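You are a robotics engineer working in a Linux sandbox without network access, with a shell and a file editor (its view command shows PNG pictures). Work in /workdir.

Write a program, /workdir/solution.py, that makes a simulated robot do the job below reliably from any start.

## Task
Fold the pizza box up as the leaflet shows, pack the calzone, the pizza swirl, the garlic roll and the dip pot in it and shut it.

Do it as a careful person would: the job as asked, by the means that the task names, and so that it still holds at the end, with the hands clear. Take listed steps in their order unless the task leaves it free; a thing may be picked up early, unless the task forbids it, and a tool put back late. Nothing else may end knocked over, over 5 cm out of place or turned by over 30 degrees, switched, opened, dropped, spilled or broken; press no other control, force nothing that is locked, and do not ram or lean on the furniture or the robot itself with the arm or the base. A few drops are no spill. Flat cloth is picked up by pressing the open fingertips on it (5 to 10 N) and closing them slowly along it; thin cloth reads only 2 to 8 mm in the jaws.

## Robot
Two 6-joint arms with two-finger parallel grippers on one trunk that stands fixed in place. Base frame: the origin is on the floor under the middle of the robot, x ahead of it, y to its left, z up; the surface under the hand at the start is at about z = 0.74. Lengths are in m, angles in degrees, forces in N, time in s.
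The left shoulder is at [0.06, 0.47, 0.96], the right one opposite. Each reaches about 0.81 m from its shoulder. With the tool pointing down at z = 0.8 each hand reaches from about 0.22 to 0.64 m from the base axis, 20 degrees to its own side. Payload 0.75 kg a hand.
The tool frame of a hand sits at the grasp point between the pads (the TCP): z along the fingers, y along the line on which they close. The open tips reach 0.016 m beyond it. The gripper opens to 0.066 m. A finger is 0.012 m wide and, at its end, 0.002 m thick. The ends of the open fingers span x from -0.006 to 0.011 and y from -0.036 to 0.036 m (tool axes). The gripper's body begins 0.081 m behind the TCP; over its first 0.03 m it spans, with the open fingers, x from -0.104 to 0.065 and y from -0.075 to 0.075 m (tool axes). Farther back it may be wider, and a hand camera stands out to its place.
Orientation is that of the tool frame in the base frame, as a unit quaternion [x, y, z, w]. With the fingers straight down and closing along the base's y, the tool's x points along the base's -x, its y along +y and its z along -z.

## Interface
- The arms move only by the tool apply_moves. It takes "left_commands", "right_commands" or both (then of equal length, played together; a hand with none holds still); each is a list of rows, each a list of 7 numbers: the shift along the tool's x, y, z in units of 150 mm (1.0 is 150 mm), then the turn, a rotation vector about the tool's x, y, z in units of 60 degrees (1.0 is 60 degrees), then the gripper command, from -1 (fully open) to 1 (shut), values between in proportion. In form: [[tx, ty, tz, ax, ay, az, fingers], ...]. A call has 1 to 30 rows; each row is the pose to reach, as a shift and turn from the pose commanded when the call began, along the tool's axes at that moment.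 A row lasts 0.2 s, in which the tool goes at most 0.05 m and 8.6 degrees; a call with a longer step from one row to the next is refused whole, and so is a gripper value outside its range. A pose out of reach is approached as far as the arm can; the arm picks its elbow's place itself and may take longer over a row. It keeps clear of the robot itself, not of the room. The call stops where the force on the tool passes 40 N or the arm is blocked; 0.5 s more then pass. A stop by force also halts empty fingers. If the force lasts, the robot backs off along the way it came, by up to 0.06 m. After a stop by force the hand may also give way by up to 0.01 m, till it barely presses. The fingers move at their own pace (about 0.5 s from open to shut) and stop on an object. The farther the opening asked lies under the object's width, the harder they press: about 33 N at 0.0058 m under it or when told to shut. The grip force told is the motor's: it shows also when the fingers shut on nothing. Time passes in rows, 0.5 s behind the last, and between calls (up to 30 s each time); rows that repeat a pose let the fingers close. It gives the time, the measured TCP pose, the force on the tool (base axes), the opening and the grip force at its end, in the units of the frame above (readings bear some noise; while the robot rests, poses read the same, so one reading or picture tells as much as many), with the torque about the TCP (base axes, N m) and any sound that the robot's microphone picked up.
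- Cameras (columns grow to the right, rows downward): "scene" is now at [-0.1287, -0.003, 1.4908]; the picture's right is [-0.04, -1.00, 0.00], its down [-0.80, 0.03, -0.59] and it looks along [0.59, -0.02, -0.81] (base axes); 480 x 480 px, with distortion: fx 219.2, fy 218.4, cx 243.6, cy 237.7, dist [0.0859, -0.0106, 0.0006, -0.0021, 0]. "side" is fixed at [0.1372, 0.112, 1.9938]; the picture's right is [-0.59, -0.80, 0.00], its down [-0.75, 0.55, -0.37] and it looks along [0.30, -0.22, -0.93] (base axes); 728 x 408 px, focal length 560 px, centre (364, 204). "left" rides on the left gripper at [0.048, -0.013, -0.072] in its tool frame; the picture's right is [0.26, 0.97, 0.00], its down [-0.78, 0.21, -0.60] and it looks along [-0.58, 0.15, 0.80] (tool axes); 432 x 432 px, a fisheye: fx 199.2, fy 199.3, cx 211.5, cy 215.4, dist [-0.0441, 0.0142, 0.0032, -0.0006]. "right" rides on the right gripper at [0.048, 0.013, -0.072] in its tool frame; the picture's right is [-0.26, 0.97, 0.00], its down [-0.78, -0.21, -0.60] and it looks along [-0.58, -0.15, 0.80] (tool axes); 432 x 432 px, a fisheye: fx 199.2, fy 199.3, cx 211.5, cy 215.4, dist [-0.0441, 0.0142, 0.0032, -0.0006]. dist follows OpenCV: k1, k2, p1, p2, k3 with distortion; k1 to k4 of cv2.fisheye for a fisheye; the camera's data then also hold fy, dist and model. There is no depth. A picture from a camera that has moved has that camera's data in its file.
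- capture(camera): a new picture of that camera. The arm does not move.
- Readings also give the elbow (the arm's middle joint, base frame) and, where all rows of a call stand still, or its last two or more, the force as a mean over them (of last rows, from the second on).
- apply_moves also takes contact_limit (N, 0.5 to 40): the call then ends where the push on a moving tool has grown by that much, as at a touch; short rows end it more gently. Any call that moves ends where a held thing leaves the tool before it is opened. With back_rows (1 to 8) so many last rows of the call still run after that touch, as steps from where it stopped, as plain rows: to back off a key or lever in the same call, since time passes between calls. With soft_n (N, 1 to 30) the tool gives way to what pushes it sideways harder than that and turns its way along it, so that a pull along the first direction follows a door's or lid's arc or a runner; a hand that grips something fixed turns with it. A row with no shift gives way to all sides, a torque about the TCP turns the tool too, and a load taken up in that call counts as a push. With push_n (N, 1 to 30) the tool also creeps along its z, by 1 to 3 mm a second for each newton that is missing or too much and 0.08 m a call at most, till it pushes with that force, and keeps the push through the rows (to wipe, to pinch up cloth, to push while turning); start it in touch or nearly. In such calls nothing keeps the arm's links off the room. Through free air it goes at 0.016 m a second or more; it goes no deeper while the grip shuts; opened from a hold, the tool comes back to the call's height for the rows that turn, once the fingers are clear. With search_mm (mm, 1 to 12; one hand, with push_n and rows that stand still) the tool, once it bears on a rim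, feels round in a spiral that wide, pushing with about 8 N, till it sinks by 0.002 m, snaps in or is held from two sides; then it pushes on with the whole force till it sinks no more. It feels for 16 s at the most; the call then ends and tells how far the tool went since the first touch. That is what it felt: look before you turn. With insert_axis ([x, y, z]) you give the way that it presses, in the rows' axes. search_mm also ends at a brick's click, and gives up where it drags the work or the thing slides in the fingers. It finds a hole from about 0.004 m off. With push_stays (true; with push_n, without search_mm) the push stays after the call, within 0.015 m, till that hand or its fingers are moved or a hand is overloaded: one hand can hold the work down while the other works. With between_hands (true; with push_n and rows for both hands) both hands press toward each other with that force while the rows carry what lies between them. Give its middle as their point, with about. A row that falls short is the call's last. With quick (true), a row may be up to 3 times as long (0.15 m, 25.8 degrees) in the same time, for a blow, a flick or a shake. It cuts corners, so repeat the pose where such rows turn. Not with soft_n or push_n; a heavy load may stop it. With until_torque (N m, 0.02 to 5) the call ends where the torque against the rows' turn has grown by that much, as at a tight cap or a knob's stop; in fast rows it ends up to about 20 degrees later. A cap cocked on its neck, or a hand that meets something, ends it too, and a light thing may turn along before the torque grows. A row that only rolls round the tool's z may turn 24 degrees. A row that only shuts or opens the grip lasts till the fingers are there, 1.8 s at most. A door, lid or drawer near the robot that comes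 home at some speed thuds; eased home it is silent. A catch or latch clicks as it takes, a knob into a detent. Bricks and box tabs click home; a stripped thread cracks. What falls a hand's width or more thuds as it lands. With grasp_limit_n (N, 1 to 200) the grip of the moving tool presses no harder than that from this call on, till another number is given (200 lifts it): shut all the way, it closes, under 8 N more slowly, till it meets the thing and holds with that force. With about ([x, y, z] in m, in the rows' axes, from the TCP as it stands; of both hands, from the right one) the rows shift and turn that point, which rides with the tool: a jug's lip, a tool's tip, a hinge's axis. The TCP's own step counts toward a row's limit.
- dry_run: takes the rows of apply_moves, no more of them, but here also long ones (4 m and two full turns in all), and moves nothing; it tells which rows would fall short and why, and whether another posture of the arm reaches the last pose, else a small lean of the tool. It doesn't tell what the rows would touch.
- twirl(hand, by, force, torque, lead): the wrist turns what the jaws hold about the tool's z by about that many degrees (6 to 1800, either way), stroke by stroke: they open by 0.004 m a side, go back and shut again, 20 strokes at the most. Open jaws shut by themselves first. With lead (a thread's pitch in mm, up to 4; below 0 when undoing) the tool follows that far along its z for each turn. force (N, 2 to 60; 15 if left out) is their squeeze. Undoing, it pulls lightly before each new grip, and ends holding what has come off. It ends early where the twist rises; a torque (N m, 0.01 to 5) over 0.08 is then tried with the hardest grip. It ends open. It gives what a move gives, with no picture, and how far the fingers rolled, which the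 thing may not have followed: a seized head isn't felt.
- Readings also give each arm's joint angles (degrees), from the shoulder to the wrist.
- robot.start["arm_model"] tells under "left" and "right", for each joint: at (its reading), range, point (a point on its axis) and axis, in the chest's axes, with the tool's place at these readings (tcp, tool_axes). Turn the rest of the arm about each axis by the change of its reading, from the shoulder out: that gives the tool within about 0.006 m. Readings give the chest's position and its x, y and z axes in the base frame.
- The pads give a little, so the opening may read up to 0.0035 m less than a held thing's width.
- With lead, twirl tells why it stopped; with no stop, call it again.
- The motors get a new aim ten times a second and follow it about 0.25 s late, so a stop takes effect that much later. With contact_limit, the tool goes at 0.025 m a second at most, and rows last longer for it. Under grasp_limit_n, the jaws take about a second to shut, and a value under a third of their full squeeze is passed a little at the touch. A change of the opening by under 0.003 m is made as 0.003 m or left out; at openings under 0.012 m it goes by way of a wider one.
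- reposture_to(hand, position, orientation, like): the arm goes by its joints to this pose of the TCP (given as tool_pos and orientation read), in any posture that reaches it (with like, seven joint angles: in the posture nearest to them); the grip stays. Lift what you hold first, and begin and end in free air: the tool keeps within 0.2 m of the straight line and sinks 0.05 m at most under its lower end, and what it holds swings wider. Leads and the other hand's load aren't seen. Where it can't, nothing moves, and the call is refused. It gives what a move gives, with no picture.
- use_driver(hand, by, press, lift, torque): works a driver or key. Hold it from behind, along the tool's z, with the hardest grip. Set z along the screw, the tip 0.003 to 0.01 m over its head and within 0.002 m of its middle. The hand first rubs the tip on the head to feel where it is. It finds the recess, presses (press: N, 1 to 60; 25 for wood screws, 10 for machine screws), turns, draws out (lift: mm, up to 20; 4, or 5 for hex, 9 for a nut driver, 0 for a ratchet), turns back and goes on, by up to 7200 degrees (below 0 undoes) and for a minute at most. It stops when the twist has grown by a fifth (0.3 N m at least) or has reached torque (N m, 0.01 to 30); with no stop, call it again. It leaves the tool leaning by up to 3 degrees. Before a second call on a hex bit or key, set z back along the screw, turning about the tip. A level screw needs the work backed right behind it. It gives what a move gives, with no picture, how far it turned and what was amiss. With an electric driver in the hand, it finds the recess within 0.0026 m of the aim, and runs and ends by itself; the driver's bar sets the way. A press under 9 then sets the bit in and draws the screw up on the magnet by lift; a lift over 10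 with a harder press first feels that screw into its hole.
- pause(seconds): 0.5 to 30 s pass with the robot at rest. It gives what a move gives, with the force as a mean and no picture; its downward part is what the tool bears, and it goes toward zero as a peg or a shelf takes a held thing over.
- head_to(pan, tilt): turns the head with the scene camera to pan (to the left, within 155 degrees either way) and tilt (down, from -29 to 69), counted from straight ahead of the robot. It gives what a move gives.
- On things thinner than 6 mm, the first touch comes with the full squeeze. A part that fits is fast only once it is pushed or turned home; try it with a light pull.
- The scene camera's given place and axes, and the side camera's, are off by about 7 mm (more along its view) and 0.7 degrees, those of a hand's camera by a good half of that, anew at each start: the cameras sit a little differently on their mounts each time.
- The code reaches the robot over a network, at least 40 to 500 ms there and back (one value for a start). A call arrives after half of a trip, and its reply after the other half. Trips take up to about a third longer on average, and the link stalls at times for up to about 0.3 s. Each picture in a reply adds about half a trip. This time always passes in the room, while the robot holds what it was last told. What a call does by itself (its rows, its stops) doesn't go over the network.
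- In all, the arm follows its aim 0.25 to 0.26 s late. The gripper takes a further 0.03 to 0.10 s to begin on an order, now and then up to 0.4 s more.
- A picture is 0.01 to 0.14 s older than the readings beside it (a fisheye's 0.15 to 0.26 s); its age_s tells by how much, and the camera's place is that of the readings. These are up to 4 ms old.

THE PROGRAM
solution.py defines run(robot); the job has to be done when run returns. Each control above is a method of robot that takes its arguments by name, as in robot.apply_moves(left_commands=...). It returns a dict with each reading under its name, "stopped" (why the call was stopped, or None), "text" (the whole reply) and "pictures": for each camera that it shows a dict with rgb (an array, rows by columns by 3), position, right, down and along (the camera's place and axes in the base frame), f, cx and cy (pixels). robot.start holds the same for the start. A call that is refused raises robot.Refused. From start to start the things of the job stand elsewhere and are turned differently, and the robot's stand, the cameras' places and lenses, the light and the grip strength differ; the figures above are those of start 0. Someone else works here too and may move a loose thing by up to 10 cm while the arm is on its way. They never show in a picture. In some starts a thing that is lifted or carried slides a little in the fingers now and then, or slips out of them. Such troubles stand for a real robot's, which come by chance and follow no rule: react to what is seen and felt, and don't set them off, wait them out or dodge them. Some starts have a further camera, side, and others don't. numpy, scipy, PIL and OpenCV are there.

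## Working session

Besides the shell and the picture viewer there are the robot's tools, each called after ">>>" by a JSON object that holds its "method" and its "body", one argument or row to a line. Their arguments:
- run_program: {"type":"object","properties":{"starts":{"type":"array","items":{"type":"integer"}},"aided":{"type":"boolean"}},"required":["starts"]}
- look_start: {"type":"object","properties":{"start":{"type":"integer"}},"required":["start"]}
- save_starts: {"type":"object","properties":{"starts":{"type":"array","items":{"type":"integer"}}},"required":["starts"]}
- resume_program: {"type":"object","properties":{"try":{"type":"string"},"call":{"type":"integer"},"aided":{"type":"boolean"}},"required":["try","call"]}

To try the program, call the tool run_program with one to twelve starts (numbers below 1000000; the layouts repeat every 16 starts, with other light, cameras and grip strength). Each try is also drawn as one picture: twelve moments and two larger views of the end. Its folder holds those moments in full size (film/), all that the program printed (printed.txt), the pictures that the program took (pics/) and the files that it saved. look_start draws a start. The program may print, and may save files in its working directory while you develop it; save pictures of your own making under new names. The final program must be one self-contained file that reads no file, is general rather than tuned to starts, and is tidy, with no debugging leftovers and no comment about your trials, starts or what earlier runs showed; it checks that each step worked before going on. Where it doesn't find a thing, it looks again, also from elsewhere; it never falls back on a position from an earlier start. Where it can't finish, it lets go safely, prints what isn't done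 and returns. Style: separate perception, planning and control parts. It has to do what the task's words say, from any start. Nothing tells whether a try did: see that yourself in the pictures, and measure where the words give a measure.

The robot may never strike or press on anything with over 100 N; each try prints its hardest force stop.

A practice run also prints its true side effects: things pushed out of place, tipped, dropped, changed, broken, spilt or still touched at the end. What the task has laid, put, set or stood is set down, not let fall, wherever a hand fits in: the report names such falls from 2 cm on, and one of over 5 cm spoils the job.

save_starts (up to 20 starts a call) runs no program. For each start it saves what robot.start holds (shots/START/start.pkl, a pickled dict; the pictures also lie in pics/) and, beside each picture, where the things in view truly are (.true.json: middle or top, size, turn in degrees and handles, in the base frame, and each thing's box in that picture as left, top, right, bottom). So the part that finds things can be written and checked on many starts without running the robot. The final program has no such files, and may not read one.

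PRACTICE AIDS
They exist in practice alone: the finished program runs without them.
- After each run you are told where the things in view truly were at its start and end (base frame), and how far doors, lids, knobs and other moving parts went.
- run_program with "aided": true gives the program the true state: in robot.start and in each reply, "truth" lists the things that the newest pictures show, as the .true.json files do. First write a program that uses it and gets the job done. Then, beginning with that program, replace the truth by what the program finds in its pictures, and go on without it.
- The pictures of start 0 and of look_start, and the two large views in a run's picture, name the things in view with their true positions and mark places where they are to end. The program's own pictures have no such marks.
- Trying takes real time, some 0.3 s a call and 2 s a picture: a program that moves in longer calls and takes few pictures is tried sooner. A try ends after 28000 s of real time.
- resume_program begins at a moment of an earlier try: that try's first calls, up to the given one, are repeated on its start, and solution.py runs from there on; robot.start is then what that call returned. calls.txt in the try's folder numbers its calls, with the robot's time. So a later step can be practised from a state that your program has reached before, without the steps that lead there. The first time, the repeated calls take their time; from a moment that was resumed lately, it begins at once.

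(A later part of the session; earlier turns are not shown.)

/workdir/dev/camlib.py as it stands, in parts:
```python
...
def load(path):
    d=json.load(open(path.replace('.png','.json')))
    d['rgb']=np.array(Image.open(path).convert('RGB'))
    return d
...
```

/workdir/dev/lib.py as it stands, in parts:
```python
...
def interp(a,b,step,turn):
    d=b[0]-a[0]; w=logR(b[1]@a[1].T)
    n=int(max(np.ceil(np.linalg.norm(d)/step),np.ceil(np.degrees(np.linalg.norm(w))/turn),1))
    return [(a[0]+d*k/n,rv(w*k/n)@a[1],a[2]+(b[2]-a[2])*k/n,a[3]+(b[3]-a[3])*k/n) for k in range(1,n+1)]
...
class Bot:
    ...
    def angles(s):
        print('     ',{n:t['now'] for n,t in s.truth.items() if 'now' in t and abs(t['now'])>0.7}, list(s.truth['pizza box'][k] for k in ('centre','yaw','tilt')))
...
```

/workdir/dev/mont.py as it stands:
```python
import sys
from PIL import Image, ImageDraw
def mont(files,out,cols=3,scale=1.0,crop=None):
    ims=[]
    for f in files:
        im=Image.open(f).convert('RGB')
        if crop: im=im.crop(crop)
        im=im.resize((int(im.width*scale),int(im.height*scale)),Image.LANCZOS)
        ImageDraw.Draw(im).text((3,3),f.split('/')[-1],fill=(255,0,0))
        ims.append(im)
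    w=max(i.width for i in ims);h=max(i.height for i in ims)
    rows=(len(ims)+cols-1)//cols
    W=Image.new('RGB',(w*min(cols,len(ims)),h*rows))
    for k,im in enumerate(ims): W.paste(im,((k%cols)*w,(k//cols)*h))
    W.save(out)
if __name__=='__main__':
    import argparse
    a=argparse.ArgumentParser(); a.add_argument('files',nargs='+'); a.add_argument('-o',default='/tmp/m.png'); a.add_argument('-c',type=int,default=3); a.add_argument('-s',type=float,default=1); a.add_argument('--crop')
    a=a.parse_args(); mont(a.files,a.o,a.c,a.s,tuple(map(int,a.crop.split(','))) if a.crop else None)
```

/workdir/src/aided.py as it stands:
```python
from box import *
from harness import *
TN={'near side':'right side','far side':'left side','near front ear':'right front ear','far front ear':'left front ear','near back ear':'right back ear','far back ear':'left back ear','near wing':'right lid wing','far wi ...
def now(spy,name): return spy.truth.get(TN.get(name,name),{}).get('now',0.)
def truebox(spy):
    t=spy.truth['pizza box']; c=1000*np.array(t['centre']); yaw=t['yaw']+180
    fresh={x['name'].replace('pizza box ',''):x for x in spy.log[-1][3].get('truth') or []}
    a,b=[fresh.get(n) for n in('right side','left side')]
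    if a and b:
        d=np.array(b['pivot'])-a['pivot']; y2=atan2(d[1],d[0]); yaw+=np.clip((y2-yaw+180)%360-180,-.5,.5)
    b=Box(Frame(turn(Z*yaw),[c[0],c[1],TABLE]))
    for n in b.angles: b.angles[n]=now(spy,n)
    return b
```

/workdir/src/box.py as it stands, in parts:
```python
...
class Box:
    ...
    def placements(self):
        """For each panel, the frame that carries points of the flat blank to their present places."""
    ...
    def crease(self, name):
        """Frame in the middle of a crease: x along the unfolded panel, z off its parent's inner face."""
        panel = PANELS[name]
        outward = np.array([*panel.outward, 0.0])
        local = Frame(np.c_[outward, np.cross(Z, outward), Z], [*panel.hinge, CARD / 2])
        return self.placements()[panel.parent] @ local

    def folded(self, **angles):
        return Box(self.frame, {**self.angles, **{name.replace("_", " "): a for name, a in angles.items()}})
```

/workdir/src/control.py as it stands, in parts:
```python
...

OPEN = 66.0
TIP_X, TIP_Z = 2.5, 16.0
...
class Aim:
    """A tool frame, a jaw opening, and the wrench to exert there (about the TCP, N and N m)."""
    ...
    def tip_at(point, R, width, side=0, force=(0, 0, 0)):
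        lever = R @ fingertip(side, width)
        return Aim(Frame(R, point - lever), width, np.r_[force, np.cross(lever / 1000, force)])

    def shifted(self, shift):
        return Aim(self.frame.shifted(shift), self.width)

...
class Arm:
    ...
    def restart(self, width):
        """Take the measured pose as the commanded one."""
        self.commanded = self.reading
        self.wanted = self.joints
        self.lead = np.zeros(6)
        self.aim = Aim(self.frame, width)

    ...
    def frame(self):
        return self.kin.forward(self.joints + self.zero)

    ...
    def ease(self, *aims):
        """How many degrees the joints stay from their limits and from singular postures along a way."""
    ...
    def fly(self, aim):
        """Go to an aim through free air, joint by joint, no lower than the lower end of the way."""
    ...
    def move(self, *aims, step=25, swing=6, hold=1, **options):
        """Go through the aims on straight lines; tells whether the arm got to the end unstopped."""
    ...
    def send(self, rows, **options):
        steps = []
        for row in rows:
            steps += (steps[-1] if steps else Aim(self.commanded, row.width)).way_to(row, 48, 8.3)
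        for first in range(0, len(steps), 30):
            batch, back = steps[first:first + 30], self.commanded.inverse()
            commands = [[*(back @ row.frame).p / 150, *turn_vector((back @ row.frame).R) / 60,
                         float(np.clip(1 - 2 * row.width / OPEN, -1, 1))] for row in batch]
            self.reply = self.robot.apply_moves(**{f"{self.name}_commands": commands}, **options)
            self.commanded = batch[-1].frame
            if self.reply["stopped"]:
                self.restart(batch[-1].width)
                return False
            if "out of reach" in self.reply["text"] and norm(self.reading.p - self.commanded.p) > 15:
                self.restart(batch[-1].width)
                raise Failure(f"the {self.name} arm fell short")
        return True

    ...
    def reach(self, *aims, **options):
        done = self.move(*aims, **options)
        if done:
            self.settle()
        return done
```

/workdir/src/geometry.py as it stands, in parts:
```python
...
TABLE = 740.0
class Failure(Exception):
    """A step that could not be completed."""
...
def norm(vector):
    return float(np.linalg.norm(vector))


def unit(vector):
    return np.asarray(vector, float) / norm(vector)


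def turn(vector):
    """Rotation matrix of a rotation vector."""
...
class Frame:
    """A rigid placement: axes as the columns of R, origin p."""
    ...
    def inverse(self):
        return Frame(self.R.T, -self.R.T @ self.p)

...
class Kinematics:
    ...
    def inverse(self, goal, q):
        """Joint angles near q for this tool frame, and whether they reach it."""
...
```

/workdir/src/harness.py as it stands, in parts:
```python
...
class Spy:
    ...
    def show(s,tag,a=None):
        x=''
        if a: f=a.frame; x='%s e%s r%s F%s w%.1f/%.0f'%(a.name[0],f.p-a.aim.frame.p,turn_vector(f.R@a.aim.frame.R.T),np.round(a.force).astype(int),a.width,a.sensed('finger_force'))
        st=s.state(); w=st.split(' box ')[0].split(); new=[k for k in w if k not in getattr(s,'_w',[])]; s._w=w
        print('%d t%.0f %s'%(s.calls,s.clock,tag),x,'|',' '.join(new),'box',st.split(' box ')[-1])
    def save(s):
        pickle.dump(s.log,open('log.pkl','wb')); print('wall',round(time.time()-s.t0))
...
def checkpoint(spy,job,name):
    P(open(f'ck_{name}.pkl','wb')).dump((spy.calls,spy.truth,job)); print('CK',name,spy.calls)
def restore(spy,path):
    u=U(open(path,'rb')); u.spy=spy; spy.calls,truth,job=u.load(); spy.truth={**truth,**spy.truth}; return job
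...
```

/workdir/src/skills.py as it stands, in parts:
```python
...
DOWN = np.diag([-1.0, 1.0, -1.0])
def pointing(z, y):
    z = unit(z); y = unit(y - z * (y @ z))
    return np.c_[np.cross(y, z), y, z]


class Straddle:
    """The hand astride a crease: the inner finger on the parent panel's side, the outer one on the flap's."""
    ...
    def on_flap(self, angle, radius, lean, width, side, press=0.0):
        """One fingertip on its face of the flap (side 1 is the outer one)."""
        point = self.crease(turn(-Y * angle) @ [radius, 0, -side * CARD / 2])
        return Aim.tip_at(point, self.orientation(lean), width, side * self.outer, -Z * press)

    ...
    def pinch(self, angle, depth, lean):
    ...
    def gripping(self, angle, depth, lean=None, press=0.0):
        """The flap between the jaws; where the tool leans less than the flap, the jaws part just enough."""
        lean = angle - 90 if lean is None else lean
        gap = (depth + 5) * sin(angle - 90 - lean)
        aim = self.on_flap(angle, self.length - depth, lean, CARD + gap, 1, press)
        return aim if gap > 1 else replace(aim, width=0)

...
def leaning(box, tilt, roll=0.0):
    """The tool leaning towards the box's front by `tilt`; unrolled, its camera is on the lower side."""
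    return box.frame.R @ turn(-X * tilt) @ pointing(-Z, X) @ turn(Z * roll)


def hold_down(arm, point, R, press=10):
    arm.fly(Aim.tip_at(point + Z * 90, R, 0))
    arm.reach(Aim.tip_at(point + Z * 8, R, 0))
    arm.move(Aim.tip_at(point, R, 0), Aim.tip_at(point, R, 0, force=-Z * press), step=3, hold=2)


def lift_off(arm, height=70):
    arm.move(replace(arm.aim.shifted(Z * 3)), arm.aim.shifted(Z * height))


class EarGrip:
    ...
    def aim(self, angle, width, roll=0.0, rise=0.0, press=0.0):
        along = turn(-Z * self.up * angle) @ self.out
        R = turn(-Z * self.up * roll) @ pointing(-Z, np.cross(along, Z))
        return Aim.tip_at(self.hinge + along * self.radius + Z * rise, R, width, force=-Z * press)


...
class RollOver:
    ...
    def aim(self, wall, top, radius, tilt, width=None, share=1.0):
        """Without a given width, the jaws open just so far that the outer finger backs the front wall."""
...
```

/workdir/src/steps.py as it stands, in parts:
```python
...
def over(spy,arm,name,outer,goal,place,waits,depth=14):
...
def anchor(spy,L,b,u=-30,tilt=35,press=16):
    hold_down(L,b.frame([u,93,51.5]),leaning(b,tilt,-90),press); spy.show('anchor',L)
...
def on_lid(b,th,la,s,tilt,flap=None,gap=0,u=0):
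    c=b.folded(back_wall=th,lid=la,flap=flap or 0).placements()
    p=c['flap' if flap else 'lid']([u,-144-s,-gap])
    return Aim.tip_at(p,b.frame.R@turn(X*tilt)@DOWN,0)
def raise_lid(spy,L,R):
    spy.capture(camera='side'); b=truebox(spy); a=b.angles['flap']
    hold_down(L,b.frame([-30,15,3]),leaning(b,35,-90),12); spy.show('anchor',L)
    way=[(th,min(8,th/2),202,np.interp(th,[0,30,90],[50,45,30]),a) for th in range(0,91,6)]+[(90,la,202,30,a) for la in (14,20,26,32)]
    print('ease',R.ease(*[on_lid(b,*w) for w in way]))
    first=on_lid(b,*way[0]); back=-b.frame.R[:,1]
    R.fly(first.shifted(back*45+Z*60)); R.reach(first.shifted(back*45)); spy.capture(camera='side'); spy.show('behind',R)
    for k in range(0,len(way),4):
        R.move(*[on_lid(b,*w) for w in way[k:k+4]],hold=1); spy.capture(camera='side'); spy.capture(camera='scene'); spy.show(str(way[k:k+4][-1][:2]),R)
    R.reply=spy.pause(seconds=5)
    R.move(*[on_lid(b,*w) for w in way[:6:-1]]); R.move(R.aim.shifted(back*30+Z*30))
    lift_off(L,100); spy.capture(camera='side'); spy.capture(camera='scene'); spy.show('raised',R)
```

>>> {"method": "resume_program", "body": {
  "try": "040_start9",
  "call": 709,
  "aided": true
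}}

```text
start 9: the program ran to its end; ended at 1455 s after 46 calls; force stops 0; side effects: none; picture: runs/041_start9/film.png
truly, at the start (base frame, m): pizza box middle [0.403, -0.21, 0.741], turned 172.0 degrees; calzone middle [0.349, 0.12, 0.762], turned -84.0 degrees; pizza box inside top [0.403, -0.211, 0.743], turned 172.0 degrees; pizza swirl middle [0.429, 0.12, 0.76], turned -50.0 degrees; garlic roll middle [0.509, 0.121, 0.762], turned -90.0 degrees; dip pot middle [0.587, 0.122, 0.762], turned -80.0 degrees; cooling board middle [0.469, 0.121, 0.745], turned -90.0 degrees; folded class t-shirt middle [0.426, 0.323, 0.791], turned -90.0 degrees; pizza box right front ear middle [0.307, -0.072, 0.741], turned to -0.0 degrees (shut 90.0, open 0.0); folded class t-shirt middle [0.428, 0.33, 0.771], turned -89.0 degrees; pizza box right side middle [0.289, -0.193, 0.741], turned to 0.0 degrees (shut 90.0, open 0.0); pizza box inner wall middle [0.429, -0.036, 0.741], turned to 0.0 degrees (shut 90.0, open 0.0); folded class t-shirt middle [0.416, 0.324, 0.75], turned -91.0 degrees; pizza box wall top middle [0.425, -0.063, 0.741], turned to -0.0 degrees (shut 90.0, open 0.0); pizza box front wall middle [0.421, -0.09, 0.741], turned to -0.0 degrees (shut 90.0, open 0.0); pizza box right back ear middle [0.272, -0.312, 0.741], turned to 0.0 degrees (shut 90.0, open 0.0)
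truly, at the end (base frame, m): pizza box middle [0.32, -0.111, 0.741], turned -179.0 degrees; calzone middle [0.348, 0.122, 0.762], turned -84.0 degrees; pizza box inside top [0.32, -0.113, 0.743], turned -179.0 degrees; pizza swirl middle [0.428, 0.122, 0.76], turned -50.0 degrees; garlic roll middle [0.508, 0.123, 0.762], turned -90.0 degrees; dip pot middle [0.586, 0.123, 0.762], turned -80.0 degrees; pizza box lid flap middle [0.323, -0.358, 0.934], turned to 45.1 degrees (shut 90.0, open 0.0); pizza box wall top middle [0.319, -0.018, 0.79], turned to 80.7 degrees (shut 90.0, open 0.0); pizza box right side middle [0.229, -0.112, 0.766], turned to 90.1 degrees (shut 90.0, open 0.0); pizza box inner wall middle [0.319, -0.021, 0.767], turned to 98.3 degrees (shut 90.0, open 0.0); pizza box front wall middle [0.319, -0.014, 0.766], turned to 89.5 degrees (shut 90.0, open 0.0); pizza box left side middle [0.412, -0.11, 0.766], turned to 89.3 degrees (shut 90.0, open 0.0); pizza box right back ear middle [0.257, -0.205, 0.765], turned to 90.1 degrees (shut 90.0, open 0.0); pizza box lid middle [0.322, -0.302, 0.844], turned to 10.5 degrees (shut 90.0, open 0.0); pizza box back wall middle [0.321, -0.226, 0.757], turned to 40.4 degrees (shut 90.0, open 0.0); pizza box left back ear middle [0.386, -0.204, 0.766], turned to 90.1 degrees (shut 90.0, open 0.0)
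truly, parts that move: pizza box right front ear turns from 90 (shut) to 0 (open) degrees: -0 at the start, -0 to -0 on the way, -0 at the end; pizza box right side turns from 90 (shut) to 0 (open) degrees: 0 at the start, 0 to 90.1 on the way, 90.1 at the end; pizza box inner wall turns from 90 (shut) to 0 (open) degrees: 0 at the start, 0 to 98.4 on the way, 98.3 at the end; pizza box wall top turns from 90 (shut) to 0 (open) degrees: -0 at the start, -0 to 80.7 on the way, 80.7 at the end; pizza box front wall turns from 90 (shut) to 0 (open) degrees: -0 at the start, -0 to 89.5 on the way, 89.5 at the end; pizza box right back ear turns from 90 (shut) to 0 (open) degrees: 0 at the start, 0 to 90.1 on the way, 90.1 at the end; pizza box right lid wing turns from 90 (shut) to 0 (open) degrees: 89 at the start, 89 to 89 on the way, 89 at the end; pizza box lid turns from 90 (shut) to 0 (open) degrees: 0.1 at the start, -0.5 to 26.2 on the way, 10.5 at the end
CK a 723
729 t1418 anchor l e[ 0.4  0.5 -0.1] r[ 0.6 -1.5 -1.6] F[-3  5 13] w0.0/22 | fS=89 fBE=85 fFE=90 FW=90 WT=81 IW=98 nS=90 fW=90 nBE=85 nFE=90 nW=89 FL=45 box 320 -112 741 yaw 0 tilt 0
ease 44.458930971648655
734 t1426 behind r e[-0.6  0.1 -0.5] r[ 0.1 -0.2  0.3] F[ 4 -3 -7] w0.0/24 |  box 321 -112 741 yaw 0 tilt 0
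737 t1428 (18, 8) r e[-1.9 -1.5 -0.9] r[ 0.2 -0.2  0.9] F[ 6 -4 -7] w0.0/23 | BW=13 LID=12 FL=53 box 321 -112 741 yaw 0 tilt 0
740 t1432 (42, 8) r e[-2.6 -5.5 -2.5] r[-0.5 -0.3  0.1] F[-2 -2 -5] w0.0/24 | BW=32 LID=15 FL=57 box 321 -112 741 yaw 0 tilt 0
743 t1435 (66, 8) r e[-1.9 -6.2 -2.7] r[-0.7 -0.9  0.1] F[-5 -4 -2] w0.0/23 | BW=56 nBE=88 FL=59 box 321 -112 741 yaw 0 tilt 0
746 t1438 (90, 8) r e[-1.3 -5.   0.3] r[-0.5 -1.2  0.2] F[-6 -5  1] w0.0/24 | BW=81 nBE=89 LID=13 FL=61 box 321 -112 741 yaw 0 tilt 0
749 t1440 (90, 32) r e[-0.8 -4.1  2. ] r[-0.7 -1.2  0.5] F[-6 -6  0] w0.0/24 | BW=90 nBE=90 LID=26 FL=68 box 321 -112 741 yaw 0 tilt 0
755 t1455 raised r e[-4.9 -3.2 -3.2] r[-0.   0.4  0.3] F[ 1  1 -6] w0.0/23 | fBE=90 BW=40 LID=10 FL=45 box 320 -111 741 yaw 1 tilt 0
CK b 755
wall 38
```

```bash
cd /workdir; cat >> src/steps.py <<'E'
def corner(b,la,a,u=-25,back=22,t=20,press=0,gap=0):
    c=b.folded(back_wall=90,lid=la,flap=a).placements()
    U=c['lid']([u,-328+back,-gap]); D=c['flap']([u,-328-t,-gap]); across=unit(U-D)
    z=np.cross(across,b.frame.R[:,0]); z*=-np.sign(z[2])
    R=pointing(z,-across); ref=leaning(b,35,-90)
    if R[:,1]@ref[:,1]<0: R=pointing(z,across)
    return Aim.tip_at(U,R,norm(U-D),int(np.sign(R[:,1]@across)),-Z*press)
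def shut(spy,L,R):
    spy.capture(camera='side'); b=truebox(spy); a=b.angles['flap']; th0,la0=b.angles['back wall'],b.angles['lid']
    def look(tag,arm): spy.capture(camera='side'); spy.capture(camera='scene'); spy.show(tag,arm)
    anchor(spy,L,b,-30,40,12); back=-b.frame.R[:,1]
    way=[on_lid(b,th,la0,198,40,a,u=30) for th in np.linspace(th0,90,9)]
    R.fly(way[0].shifted(back*30+Z*50)); R.reach(way[0].shifted(back*25)); R.move(*way); look('up',R)
    R.move(*[on_lid(b,90,la,s,45,u=30) for la,s in [(15,178),(22,160),(30,140),(38,120),(45,105)]]); look('45',R)
    L.move(L.aim.shifted(Z*3)); L.move(L.aim.shifted(-back*50+Z*10))
    R.move(*[on_lid(b,90,la,s,45,u=30) for la,s in [(52,95),(60,90),(66,90)]]); look('66',R)
    c=corner(b,66,a,gap=6); print(c.frame.R[:,2],c.width)
    L.move(c.shifted(-back*50),c.shifted(-c.frame.R[:,2]*30)); L.reach(c); L.move(corner(b,70,a+10)); look('corner',L)
    checkpoint(spy,(L,R),'a')
    stop=lambda gap,up=0: Aim.tip_at(b.frame([20,-98-gap,28+up]),b.frame.R@turn(X*35)@DOWN,0)
    R.move(R.aim.shifted(Z*15),stop(25,75),stop(25)); R.reach(stop(1)); look('stop',R)
    for la,f in [(71,70),(72,88),(74,104),(78,104),(81,100)]:
        L.move(corner(b,la,f),step=6,swing=3); look(str((la,f)),L)
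    checkpoint(spy,(L,R),'b')
    U=lambda la: b.folded(back_wall=90,lid=la).placements()['lid']([-25,-328+22,0]); Rr=leaning(b,20,-90)
    side=int(np.sign(Rr[:,1]@back))
    L.move(Aim.tip_at(U(81),L.aim.frame.R,45,side),Aim.tip_at(U(81),Rr,45,side),Aim.tip_at(U(90),Rr,45,side),Aim.tip_at(U(90),Rr,45,side,-Z*6),step=6,swing=3,hold=4); look('home',L)
    R.move(stop(25),stop(25,100)); lift_off(L,80); look('off',L)
    for k in range(3): L.reply=spy.pause(seconds=10); look('wait',L)
E
cat > solution.py <<'E'
import sys; sys.path.insert(0,'/workdir/src')
from steps import *
def run(robot):
    spy=Spy(robot)
    try: go(spy)
    finally: spy.save()
def go(spy):
    L,R=restore(spy,'/workdir/runs/041_start9/ck_b.pkl')
    shut(spy,L,R)
E
```

```text
(no output)
```

>>> {"method": "resume_program", "body": {
  "try": "041_start9",
  "call": 755,
  "aided": true
}}

```text
start 9: the program ran to its end; ended at 1550 s after 65 calls; force stops 1, the hardest at 45 N; side effects: pizza box flap is still touched; picture: runs/042_start9/film.png
truly, at the start (base frame, m): pizza box middle [0.403, -0.21, 0.741], turned 172.0 degrees; calzone middle [0.349, 0.12, 0.762], turned -84.0 degrees; pizza box inside top [0.403, -0.211, 0.743], turned 172.0 degrees; pizza swirl middle [0.429, 0.12, 0.76], turned -50.0 degrees; garlic roll middle [0.509, 0.121, 0.762], turned -90.0 degrees; dip pot middle [0.587, 0.122, 0.762], turned -80.0 degrees; cooling board middle [0.469, 0.121, 0.745], turned -90.0 degrees; folded class t-shirt middle [0.426, 0.323, 0.791], turned -90.0 degrees; pizza box right front ear middle [0.307, -0.072, 0.741], turned to -0.0 degrees (shut 90.0, open 0.0); folded class t-shirt middle [0.428, 0.33, 0.771], turned -89.0 degrees; pizza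 box right side middle [0.289, -0.193, 0.741], turned to 0.0 degrees (shut 90.0, open 0.0); pizza box inner wall middle [0.429, -0.036, 0.741], turned to 0.0 degrees (shut 90.0, open 0.0); folded class t-shirt middle [0.416, 0.324, 0.75], turned -91.0 degrees; pizza box wall top middle [0.425, -0.063, 0.741], turned to -0.0 degrees (shut 90.0, open 0.0); pizza box front wall middle [0.421, -0.09, 0.741], turned to -0.0 degrees (shut 90.0, open 0.0); pizza box right back ear middle [0.272, -0.312, 0.741], turned to 0.0 degrees (shut 90.0, open 0.0)
truly, at the end (base frame, m): pizza box middle [0.325, -0.102, 0.741], turned -173.0 degrees; calzone middle [0.348, 0.122, 0.762], turned -84.0 degrees; pizza box inside top [0.325, -0.104, 0.743], turned -173.0 degrees; pizza swirl middle [0.428, 0.122, 0.76], turned -50.0 degrees; garlic roll middle [0.508, 0.123, 0.762], turned -90.0 degrees; dip pot middle [0.586, 0.123, 0.762], turned -80.0 degrees; pizza box lid flap middle [0.314, -0.015, 0.864], turned to -3.0 degrees (shut 90.0, open 0.0); pizza box wall top middle [0.313, -0.01, 0.79], turned to 81.2 degrees (shut 90.0, open 0.0); pizza box lid middle [0.327, -0.117, 0.823], turned to 73.6 degrees (shut 90.0, open 0.0); pizza box back wall middle [0.337, -0.2, 0.766], turned to 85.1 degrees (shut 90.0, open 0.0); pizza box front wall middle [0.313, -0.006, 0.766], turned to 89.5 degrees (shut 90.0, open 0.0); pizza box right lid wing middle [0.238, -0.119, 0.806], turned to 87.7 degrees (shut 90.0, open 0.0); pizza box left back ear middle [0.401, -0.187, 0.766], turned to 90.0 degrees (shut 90.0, open 0.0); pizza box right back ear middle [0.272, -0.203, 0.766], turned to 89.9 degrees (shut 90.0, open 0.0); pizza box left lid wing middle [0.412, -0.097, 0.806],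 turned to 89.3 degrees (shut 90.0, open 0.0); pizza box right side middle [0.234, -0.114, 0.766], turned to 89.2 degrees (shut 90.0, open 0.0)
truly, parts that move: pizza box right front ear turns from 90 (shut) to 0 (open) degrees: -0 at the start, -0 to -0 on the way, -0 at the end; pizza box right side turns from 90 (shut) to 0 (open) degrees: 0 at the start, 0 to 90.1 on the way, 89.2 at the end; pizza box inner wall turns from 90 (shut) to 0 (open) degrees: 0 at the start, 0 to 98.4 on the way, 98.1 at the end; pizza box wall top turns from 90 (shut) to 0 (open) degrees: -0 at the start, -0 to 81.2 on the way, 81.2 at the end; pizza box front wall turns from 90 (shut) to 0 (open) degrees: -0 at the start, -0 to 90.5 on the way, 89.5 at the end; pizza box right back ear turns from 90 (shut) to 0 (open) degrees: 0 at the start, 0 to 95.3 on the way, 89.9 at the end; pizza box lid flap turns from 90 (shut) to 0 (open) degrees: 44.9 at the start, -18.1 to 67.6 on the way, -3 at the end; pizza box lid turns from 90 (shut) to 0 (open) degrees: 0 at the start, -0.5 to 88.5 on the way, 73.6 at the end
761 t1463 anchor l e[ 1.4 -0.9  0.4] r[ 0.3 -2.  -1.7] F[-2  1  9] w0.0/22 | fS=89 fBE=90 fFE=90 FW=90 BW=40 WT=81 IW=98 nS=90 fW=90 nBE=90 LID=10 nFE=90 nW=89 FL=45 box 320 -111 742 yaw 1 tilt 0
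768 t1472 up r e[-2.5 -3.8 -3.6] r[-1.1 -0.3  0.6] F[-6 -6 -1] w0.0/23 | LID=19 box 320 -111 741 yaw 1 tilt 0
STOP 769 stopped in row 8 (right hand): the force on the tool passed its limit at 45 N (the readings are from after the
771 t1475 45 r e[0. 0. 0.] r[0. 0. 0.] F[ 0  1 -1] w0.0/23 | fBE=101 nS=89 fW=88 LID=65 nW=87 box 322 -108 741 yaw 2 tilt 0
776 t1480 66 r e[-2.2 -2.5 -1.1] r[-0.9  0.3  0.3] F[-6 -4  4] w0.0/23 | fBE=97 BW=90 fW=89 nBE=95 FL=44 box 321 -110 741 yaw 2 tilt 0
[-0.  0. -1.] 44.54784538294014
783 t1489 corner l e[-3.5 -1.8  1.7] r[-0.3  0.1 -0.3] F[  7 -15  -1] w39.1/0 | fBE=90 nBE=90 LID=76 FL=-9 box 327 -121 741 yaw 9 tilt 0
CK a 783
789 t1495 stop r e[0.3 0.2 0.2] r[ 0.   0.1 -0.1] F[-5 -3  4] w0.0/24 | LID=75 box 326 -112 741 yaw 9 tilt 0
792 t1497 (71, 70) l e[-3.5 -1.4  2.5] r[-0.1 -0.3 -0.2] F[  6 -14  -2] w36.0/0 | LID=77 nW=88 box 327 -112 741 yaw 9 tilt 0
795 t1500 (72, 88) l e[-3.9 -1.7  3. ] r[-0.5 -0.2 -0.4] F[  5 -12  -2] w33.0/0 | LID=78 box 327 -111 741 yaw 9 tilt 0
798 t1502 (74, 104) l e[-3.3 -1.3  3.7] r[-0.7 -0.1 -0.1] F[  5 -10  -3] w29.9/0 | LID=80 box 327 -111 741 yaw 9 tilt 0
801 t1504 (78, 104) l e[-2.9 -3.   9.9] r[-0.8 -0.5 -0.3] F[ 0 -2  2] w29.9/0 | LID=82 box 327 -111 741 yaw 9 tilt 0
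804 t1506 (81, 100) l e[-2.4 -4.3 13.1] r[-1.4 -0.7 -0.2] F[ 0 -2  4] w29.9/0 | LID=84 box 327 -111 741 yaw 9 tilt 0
CK b 804
807 t1511 home l e[-7.6 -9.1 19. ] r[-1.9 -1.  -1. ] F[-1 -2 14] w44.2/0 | LID=88 FL=10 box 326 -106 741 yaw 8 tilt 0
811 t1515 off l e[-4.7 -6.5  8.4] r[-0.7 -0.8 -0.9] F[-1 -1 -4] w44.9/0 | BW=85 LID=75 FL=-3 box 325 -102 741 yaw 7 tilt 0
814 t1526 wait l e[-3.3 -7.1 11.7] r[-1.1 -1.  -0.7] F[ 1 -3 -4] w44.9/0 | LID=74 box 325 -102 741 yaw 7 tilt 0
817 t1538 wait l e[-2.5 -7.3 13.6] r[-1.3 -1.1 -0.7] F[ 2 -5 -2] w44.9/0 |  box 325 -102 741 yaw 7 tilt 0
820 t1549 wait l e[-1.8 -7.1 15.1] r[-1.4 -1.2 -0.6] F[ 2 -4 -2] w44.9/0 |  box 325 -102 741 yaw 7 tilt 0
wall 60
```

```bash
cd /workdir; ls runs/042_start9/pics/*side.png | head -8; python3 dev/mont.py $(ls runs/042_start9/pics/*side.png | head -7 | tail -6) -c 3 -s 1.4 --crop 230,130,560,408
```

```text
runs/042_start9/pics/832_side.png
runs/042_start9/pics/843_side.png
runs/042_start9/pics/846_side.png
runs/042_start9/pics/851_side.png
runs/042_start9/pics/858_side.png
runs/042_start9/pics/864_side.png
runs/042_start9/pics/867_side.png
runs/042_start9/pics/870_side.png
```

View /tmp/m.png

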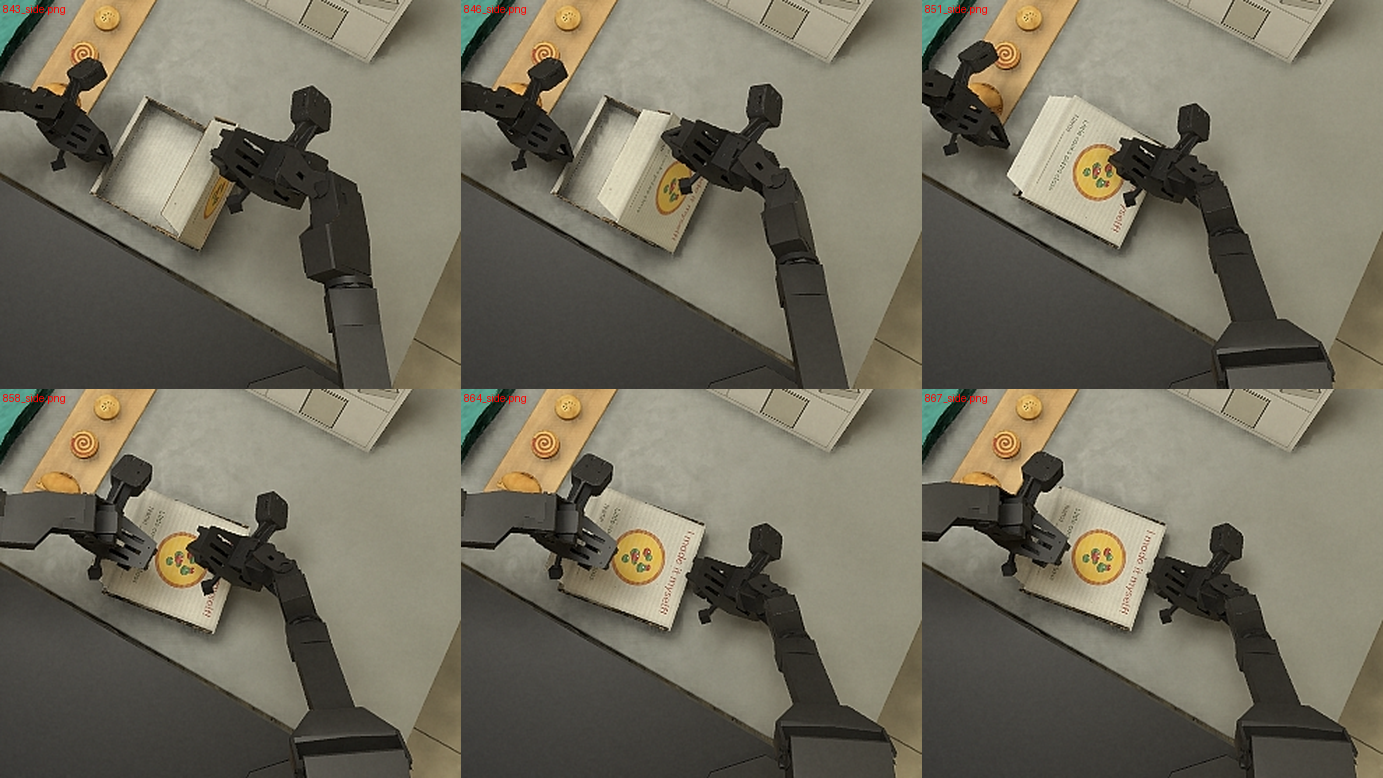

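```bash
cd /workdir; python3 - <<'E'
import pickle,sys
sys.path.insert(0,'src')
l=pickle.load(open('runs/042_start9/log.pkl','rb'))
for c,n,kw,r in l:
    if 765<=c<=775:
        t={x['name'].replace('pizza box ',''):x for x in r.get('truth') or []}
        print(c,n,r.get('right_tool_pos'),r.get('right_ft_force'),{k:(v.get('now'),v.get('pivot')) for k,v in t.items() if k in('lid','back wall','lid flap')})
        if r.get('stopped'): print(r['stopped'], len(kw['right_commands']))
E
```

```text
765 apply_moves [0.3525, -0.3967, 0.9393] [2.1, -1.1, -3.0] {'lid flap': (45.1, [0.322, -0.36, 0.915]), 'lid': (10.4, [0.321, -0.244, 0.773])}
766 apply_moves [0.3498, -0.1766, 0.9857] [-6.1, -5.7, -0.7] {'lid flap': (45.1, [0.321, -0.178, 0.968]), 'lid': (19.3, [0.321, -0.214, 0.789])}
767 capture None None {'lid flap': (45.1, [0.321, -0.178, 0.968]), 'lid': (19.3, [0.321, -0.214, 0.789])}
768 capture None None {'lid flap': (45.1, [0.321, -0.178, 0.968]), 'lid': (19.3, [0.321, -0.214, 0.789])}
769 apply_moves [0.3733, -0.1463, 0.9468] [-0.4, 1.2, -1.3] {'lid flap': (45.5, [0.323, -0.138, 0.938]), 'lid': (65.1, [0.326, -0.232, 0.781])}
stopped in row 8 (right hand): the force on the tool passed its limit at 45 N (the readings are from after the stop); the commanded pose is now the measured one 9
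770 capture None None {'lid flap': (45.4, [0.323, -0.138, 0.938]), 'lid': (65.1, [0.326, -0.232, 0.781])}
771 capture None None {'lid flap': (45.4, [0.323, -0.138, 0.938]), 'lid': (65.1, [0.326, -0.232, 0.781])}
772 apply_moves [0.3732, -0.1466, 0.9469] [0.1, 0.9, 0.6] {'lid flap': (45.4, [0.323, -0.139, 0.938]), 'lid': (65.1, [0.326, -0.232, 0.781])}
773 apply_moves [0.3733, -0.1473, 0.9465] [0.0, 0.0, 0.2] {'lid flap': (45.2, [0.323, -0.135, 0.945]), 'lid': (53.6, [0.326, -0.225, 0.785])}
774 apply_moves [0.347, -0.1362, 0.8357] [-5.7, -4.2, 4.2] {'lid': (65.0, [0.324, -0.207, 0.789]), 'lid flap': (44.4, [0.318, -0.041, 0.866]), 'back wall': (90.2, [0.324, -0.207, 0.741])}
775 capture None None {'lid': (65.0, [0.324, -0.207, 0.789]), 'lid flap': (44.4, [0.318, -0.041, 0.866]), 'back wall': (90.2, [0.324, -0.207, 0.741])}
```

```bash
cd /workdir; python3 - <<'E'
s=open('src/steps.py').read()
s=s[:s.index('def corner')]
s=s.replace("np.interp(th,[0,30,90],[50,45,30])","np.interp(th,[0,90],[35,20])").replace("(90,la,202,30,a) for la in (14,20,26,32)","(90,la,202,20,a) for la in (14,20,26,32,38,44)")
s+='''def corner(b,la,a,t,tilt=35,u=-35,gap=0):
    c=b.folded(back_wall=90,lid=la,flap=a).placements()
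    D=c['flap']([u,-328-t,0]); R=leaning(b,tilt,-90); side=int(np.sign(R[2,1])); n=c['lid'].R[:,2]
    w=((c['lid']([u,-300,-gap])-D)@n)/(side*R[:,1]@n)
    return Aim.tip_at(D,R,w,-side)
def shut(spy,L,R):
    spy.capture(camera='side'); b=truebox(spy); a=b.angles['flap']; th0,la0=b.angles['back wall'],b.angles['lid']
    def look(tag,arm):
        r=spy.capture(camera='side'); spy.show(tag,arm); t=spy.truth
        print('      hinge v',round(truebox(spy).frame.inverse()(1000*np.array(t['lid']['pivot']))[1]))
    anchor(spy,L,b,-30,40,12); back=-b.frame.R[:,1]
    way=[on_lid(b,th,la0,145,np.interp(th,[40,90],[55,45]),u=40) for th in np.linspace(th0,90,9)]
    R.fly(way[0].shifted(back*70+Z*60)); R.reach(way[0].shifted(back*40)); R.move(*way[:4]); look('third',R); R.move(*way[4:]); look('up',R)
    for part in ((22,30,38),(45,52,58)):
        R.move(*[on_lid(b,90,la,145+la/8,45,u=40) for la in part]); look(str(part[-1]),R)
    L.move(L.aim.shifted(Z*3)); L.move(L.aim.shifted(-back*40+Z*20),L.aim.shifted(-back*70+Z*110))
    R.move(*[on_lid(b,90,la,145+la/8,45,u=40) for la in (63,68)]); look('68',R)
    c=corner(b,70,a,29); print(c.frame.R[:,2],c.width)
    L.reach(c.shifted(-c.frame.R[:,2]*35)); L.reach(c,step=10); look('corner',L)
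    checkpoint(spy,(L,R),'c')
    stop=lambda gap,up=0: Aim.tip_at(b.frame([-35,-98-gap,28+up]),b.frame.R@turn(X*35)@DOWN,0)
    R.move(R.aim.shifted(Z*15),stop(30,90),stop(30)); R.reach(stop(1),step=10); look('stop',R)
    for la,f,t in [(71,85,25),(73,104,21),(78,104,20),(81,100,18)]:
        L.move(corner(b,la,f,t,gap=1),step=6,swing=3); look(str((la,f)),L)
    checkpoint(spy,(L,R),'d')
    U=lambda la: b.folded(back_wall=90,lid=la).placements()['lid']([-35,-328+19,0]); Rr=leaning(b,20,-90)
    side=int(np.sign(Rr[:,1]@back))
    L.move(Aim.tip_at(U(81),Rr,40,side),Aim.tip_at(U(82),Rr,50,side),Aim.tip_at(U(90),Rr,50,side),Aim.tip_at(U(90),Rr,50,side,-Z*6),step=6,swing=3,hold=4); look('home',L)
    R.move(stop(25),stop(25,100)); lift_off(L,80); look('off',L)
    for k in range(3): L.reply=spy.pause(seconds=10); look('wait',L)
'''
open('src/steps.py','w').write(s)
E
cat > solution.py <<'E'
import sys; sys.path.insert(0,'/workdir/src')
from steps import *
def run(robot):
    spy=Spy(robot)
    try: go(spy)
    finally: spy.save()
def go(spy):
    L,R=restore(spy,'/workdir/runs/040_start9/ck_a.pkl')
    over(spy,R,'flap',-1,132,Frame(np.eye(3),[330,-110,TABLE]),[(10,5)]); checkpoint(spy,(L,R),'a')
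    raise_lid(spy,L,R); checkpoint(spy,(L,R),'b')
    shut(spy,L,R)
E
```

```text
(no output)
```

>>> {"method": "resume_program", "body": {
  "try": "040_start9",
  "call": 709,
  "aided": true
}}

```text
start 9: the program ran to its end; ended at 1559 s after 102 calls; force stops 2, the hardest at 50 N; side effects: none; picture: runs/043_start9/film.png
truly, at the start (base frame, m): pizza box middle [0.403, -0.21, 0.741], turned 172.0 degrees; calzone middle [0.349, 0.12, 0.762], turned -84.0 degrees; pizza box inside top [0.403, -0.211, 0.743], turned 172.0 degrees; pizza swirl middle [0.429, 0.12, 0.76], turned -50.0 degrees; garlic roll middle [0.509, 0.121, 0.762], turned -90.0 degrees; dip pot middle [0.587, 0.122, 0.762], turned -80.0 degrees; cooling board middle [0.469, 0.121, 0.745], turned -90.0 degrees; folded class t-shirt middle [0.426, 0.323, 0.791], turned -90.0 degrees; pizza box right front ear middle [0.307, -0.072, 0.741], turned to -0.0 degrees (shut 90.0, open 0.0); folded class t-shirt middle [0.428, 0.33, 0.771], turned -89.0 degrees; pizza box right side middle [0.289, -0.193, 0.741], turned to 0.0 degrees (shut 90.0, open 0.0); pizza box inner wall middle [0.429, -0.036, 0.741], turned to 0.0 degrees (shut 90.0, open 0.0); folded class t-shirt middle [0.416, 0.324, 0.75], turned -91.0 degrees; pizza box wall top middle [0.425, -0.063, 0.741], turned to -0.0 degrees (shut 90.0, open 0.0); pizza box front wall middle [0.421, -0.09, 0.741], turned to -0.0 degrees (shut 90.0, open 0.0); pizza box right back ear middle [0.272, -0.312, 0.741], turned to 0.0 degrees (shut 90.0, open 0.0)
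truly, at the end (base frame, m): pizza box middle [0.346, -0.107, 0.741], turned -178.0 degrees; calzone middle [0.348, 0.122, 0.762], turned -84.0 degrees; pizza box inside top [0.346, -0.109, 0.743], turned -178.0 degrees; pizza swirl middle [0.428, 0.122, 0.76], turned -50.0 degrees; garlic roll middle [0.508, 0.123, 0.762], turned -90.0 degrees; dip pot middle [0.586, 0.123, 0.762], turned -80.0 degrees; pizza box wall top middle [0.342, -0.013, 0.79], turned to 81.4 degrees (shut 90.0, open 0.0); pizza box inner wall middle [0.342, -0.017, 0.767], turned to 97.7 degrees (shut 90.0, open 0.0); pizza box front wall middle [0.342, -0.01, 0.766], turned to 89.5 degrees (shut 90.0, open 0.0); pizza box right front ear middle [0.28, -0.016, 0.765], turned to 89.6 degrees (shut 90.0, open 0.0); pizza box right back ear middle [0.285, -0.205, 0.765], turned to 84.9 degrees (shut 90.0, open 0.0); pizza box back wall middle [0.35, -0.228, 0.742], turned to 0.0 degrees (shut 90.0, open 0.0); pizza box left back ear middle [0.414, -0.2, 0.766], turned to 85.3 degrees (shut 90.0, open 0.0); pizza box right lid wing middle [0.267, -0.349, 0.76], turned to 89.0 degrees (shut 90.0, open 0.0); pizza box right side middle [0.254, -0.11, 0.766], turned to 90.1 degrees (shut 90.0, open 0.0); pizza box lid middle [0.355, -0.343, 0.742], turned to -0.0 degrees (shut 90.0, open 0.0)
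truly, parts that move: pizza box right front ear turns from 90 (shut) to 0 (open) degrees: -0 at the start, -0 to 89.6 on the way, 89.6 at the end; pizza box right side turns from 90 (shut) to 0 (open) degrees: 0 at the start, 0 to 90.1 on the way, 90.1 at the end; pizza box inner wall turns from 90 (shut) to 0 (open) degrees: 0 at the start, 0 to 98.4 on the way, 97.7 at the end; pizza box wall top turns from 90 (shut) to 0 (open) degrees: -0 at the start, -0 to 81.4 on the way, 81.4 at the end; pizza box front wall turns from 90 (shut) to 0 (open) degrees: -0 at the start, -0 to 90.3 on the way, 89.5 at the end; pizza box right back ear turns from 90 (shut) to 0 (open) degrees: 0 at the start, 0 to 84.9 on the way, 84.9 at the end; pizza box lid flap turns from 90 (shut) to 0 (open) degrees: 44.9 at the start, 44.9 to 132.6 on the way, 78.5 at the end; pizza box lid turns from 90 (shut) to 0 (open) degrees: 0 at the start, -0.3 to 0.1 on the way, -0 at the end
.  -0.6] r[-0.5  0.5 -0.1] F[ 1  1 -6] w0.0/23 |  box 341 -112 741 yaw 0 tilt 0
CK b 759
765 t1476 anchor l e[ 1.9 -0.5  0.4] r[ 0.5 -1.7 -1.8] F[ 0 -1 11] w0.0/22 |  box 341 -112 742 yaw 0 tilt 0
STOP 768 stopped in row 2 (right hand): the force on the tool passed its limit at 50 N (the readings are from after the
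STOP 769 stopped in row 4 (right hand): the force on the tool passed its limit at 44 N (the readings are from after the
770 t1482 third r e[0. 0. 0.] r[0. 0. 0.] F[-5  2  2] w0.0/0 |  box 342 -111 741 yaw -1 tilt 0
      hinge v -145
772 t1487 up r e[ 1.3 -5.  -9.1] r[-1.4 -0.  -0.7] F[-7 -3  0] w0.0/0 |  box 346 -107 741 yaw 2 tilt 0
      hinge v -149
774 t1489 38 r e[ 2.3 -4.9 -9.3] r[-1.8 -0.  -0.7] F[-7 -6  1] w0.0/0 |  box 346 -107 741 yaw 2 tilt 0
      hinge v -149
776 t1491 58 r e[  2.4  -5.3 -10.2] r[-1.7 -0.5 -0.4] F[-6 -5  4] w0.0/0 |  box 346 -107 741 yaw 2 tilt 0
      hinge v -149
780 t1496 68 r e[  2.5  -5.6 -10.8] r[-1.6 -0.8 -0.2] F[-7 -6  3] w0.0/0 |  box 346 -107 741 yaw 2 tilt 0
      hinge v -149
[-0.  -0.6 -0.8] 36.15783509163626
787 t1504 corner l e[ 0.  -0.4  0.1] r[ 0.1 -0.1  0.1] F[ 5 -8 -3] w36.4/0 |  box 346 -107 741 yaw 2 tilt 0
      hinge v -149
CK c 787
792 t1511 stop r e[ 1.  -1.1  0.5] r[ 0.  -0.   0.3] F[ 1  2 -6] w0.0/0 |  box 346 -107 741 yaw 2 tilt 0
      hinge v -144
794 t1512 (71, 85) l e[-0.7 -2.1  4. ] r[-0.3 -0.1  0.1] F[-4  8  1] w33.7/0 |  box 346 -107 741 yaw 2 tilt 0
      hinge v -144
796 t1514 (73, 104) l e[-0.8 -2.1  3.8] r[-0.5 -0.1  0.4] F[-5  8  2] w29.2/0 |  box 346 -107 741 yaw 2 tilt 0
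      hinge v -144
798 t1516 (78, 104) l e[-0.9 -5.3  6.3] r[-1.  -0.5 -0.1] F[ 0 -2  5] w29.2/0 |  box 346 -107 741 yaw 2 tilt 0
      hinge v -144
800 t1517 (81, 100) l e[-0.2 -5.5  7.1] r[-0.9 -0.6 -0.2] F[ 0 -2  4] w29.2/0 |  box 346 -107 741 yaw 2 tilt 0
      hinge v -144
CK d 800
802 t1522 home l e[-0.4  0.7 -1.9] r[ 0.6 -0.4 -0.6] F[-1 -1  3] w50.3/0 |  box 346 -107 741 yaw 2 tilt 0
      hinge v -144
805 t1526 off l e[ 1.2 -0.3  6.1] r[-0.2 -0.3  0.2] F[ 1 -2 -5] w50.3/0 |  box 346 -107 741 yaw 2 tilt 0
      hinge v -144
807 t1537 wait l e[ 2.9 -1.8 10.1] r[-0.8 -0.7  0.4] F[ 3 -5 -3] w50.3/0 |  box 346 -107 741 yaw 2 tilt 0
      hinge v -144
809 t1548 wait l e[ 3.6 -2.  12. ] r[-1.  -1.   0.6] F[ 2 -4 -2] w50.3/0 |  box 346 -107 741 yaw 2 tilt 0
      hinge v -144
811 t1559 wait l e[ 4.  -2.  13.2] r[-1.1 -1.1  0.6] F[ 2 -3 -2] w50.3/0 |  box 346 -107 741 yaw 2 tilt 0
      hinge v -144
wall 74
```

```bash
cd /workdir; head -20 runs/043_start9/printed.txt
```

```text
slant 0 30.703207017217117
720 t1405 over r e[6.7 4.  3.5] r[ 0.6 -1.8  0.2] F[-4 -2 12] w2.0/30 | fS=90 fBE=85 fFE=90 FW=90 WT=81 IW=98 nS=90 fW=90 nBE=85 nFE=90 nW=89 FL=132 box 345 -111 742 yaw -1 tilt 0
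721 t1416 held r e[6.8 4.2 3.2] r[ 0.5 -1.8  0.1] F[-3 -1 11] w2.0/30 | FL=133 box 345 -111 741 yaw -1 tilt 0
724 t1423 left r e[ 0.8 -3.3  0.8] r[-0.1 -0.4 -0.1] F[-1  1 -6] w23.8/0 | FL=79 box 342 -113 741 yaw 0 tilt 0
CK a 724
730 t1432 anchor l e[-1.8 -0.3  0.1] r[ 0.6 -1.5 -1.9] F[-2  3 10] w0.0/22 | fS=89 FL=78 box 342 -113 741 yaw 0 tilt 0
ease 48.72892442278974
735 t1438 behind r e[ 0.6  0.5 -0.9] r[-0.3 -0.1  0.1] F[ 6 -3 -7] w0.0/23 |  box 342 -113 741 yaw 0 tilt 0
738 t1441 (18, 8) r e[-2.2 -1.3 -0.4] r[0.2 0.4 0.3] F[-2  0 -6] w0.0/24 |  box 342 -113 741 yaw 0 tilt 0
741 t1444 (42, 8) r e[-2.5 -3.1 -0.2] r[-0.4  0.3  0.1] F[ 0 -1 -6] w0.0/24 |  box 342 -113 741 yaw 0 tilt 0
744 t1447 (66, 8) r e[ 0.1 -4.1  0. ] r[-0.7 -0.7 -0.2] F[-7 -4 -3] w0.0/24 |  box 342 -113 741 yaw 0 tilt 0
747 t1449 (90, 8) r e[ 1.  -4.1  0.7] r[-0.9 -0.8 -0.1] F[-6 -6 -3] w0.0/24 |  box 342 -113 741 yaw 0 tilt 0
750 t1452 (90, 32) r e[ 3.6 -3.  -0. ] r[-0.9 -1.3 -0.3] F[-2 -3  1] w0.0/24 |  box 342 -113 741 yaw 0 tilt 0
753 t1454 (90, 44) r e[ 2.8 -3.6 -0.4] r[-1.  -1.1 -0.3] F[-6 -7  0] w0.0/23 |  box 342 -113 741 yaw 0 tilt 0
759 t1468 raised r e[-3.9 -5.  -0.6] r[-0.5  0.5 -0.1] F[ 1  1 -6] w0.0/23 |  box 341 -112 741 yaw 0 tilt 0
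CK b 759
765 t1476 anchor l e[ 1.9 -0.5  0.4] r[ 0.5 -1.7 -1.8] F[ 0 -1 11] w0.0/22 |  box 341 -112 742 yaw 0 tilt 0
STOP 768 stopped in row 2 (right hand): the force on the tool passed its limit at 50 N (the readings are from after the
STOP 769 stopped in row 4 (right hand): the force on the tool passed its limit at 44 N (the readings are from after the
770 t1482 third r e[0. 0. 0.] r[0. 0. 0.] F[-5  2  2] w0.0/0 |  box 342 -111 741 yaw -1 tilt 0
```

```bash
cd /workdir; python3 - <<'E'
s=open('src/steps.py').read()
a=s.index('def raise_lid'); b=s.index('def corner')
s=s[:a]+'''def raise_lid(spy,L,R,place):
    spy.capture(camera='side'); b=truebox(spy); a=b.angles['flap']; s=Straddle(R,b.crease('flap'),39,-1); depth=18
    def grip(th,la,f):
        s.crease=Box(place,b.angles).folded(back_wall=th,lid=la).crease('flap'); return s.gripping(f,depth)
    def way(*keys): return [grip(*(np.array(p)+(np.array(q)-p)*t)) for p,q in zip(keys,keys[1:]) for t in np.arange(1,9)/8]
    def look(tag):
        spy.capture(camera='side'); spy.capture(camera='scene'); spy.show(tag,R)
    keys=[(0,0,70),(30,8,50),(60,8,25),(91,8,5),(91,38,-15),(88,22,0),(60,16,45),(35,5,124),(46,15,76)]
    print('ease',R.ease(*way(*keys))); s.crease=b.crease('flap')
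    R.fly(s.on_flap(a,20,-15,30,-1).shifted(Z*70)); s.pinch(a,depth,-15); R.reach(grip(*keys[0])); look('placed')
    hold_down(L,truebox(spy).frame([-30,20,3]),leaning(b,38,-90),12); spy.show('anchor',L)
    for p,q in zip(keys,keys[1:]):
        R.move(*way(p,q)); look(str(q))
        if q[2] in(-15,124): R.reply=spy.pause(seconds=10)
    R.move(replace(R.aim,width=24),hold=4); R.move(R.aim.shifted(-R.aim.frame.R[:,2]*50)); lift_off(L,100); look('raised')
    assert now(spy,'lid')>3
'''+s[b:]
open('src/steps.py','w').write(s)
s=open('src/control.py').read()
s=s.replace('''                self.restart(batch[-1].width)
                return False''','''                self.restart(batch[-1].width)
                if STRICT: raise Failure("stopped")
                return False''').replace("OPEN = 66.0","STRICT = True\nOPEN = 66.0")
open('src/control.py','w').write(s)
E
cat > solution.py <<'E'
import sys; sys.path.insert(0,'/workdir/src')
from steps import *
def run(robot):
    spy=Spy(robot)
    try: go(spy)
    finally: spy.save()
def go(spy):
    L,R=restore(spy,'/workdir/runs/040_start9/ck_a.pkl')
    raise_lid(spy,L,R,Frame(np.eye(3),[320,-110,TABLE])); checkpoint(spy,(L,R),'b')
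    R.fly(Aim.tip_at(np.array([360,-480,1020]),turn(X*50)@DOWN,0))
    shut(spy,L,R)
E
```

```text
(no output)
```

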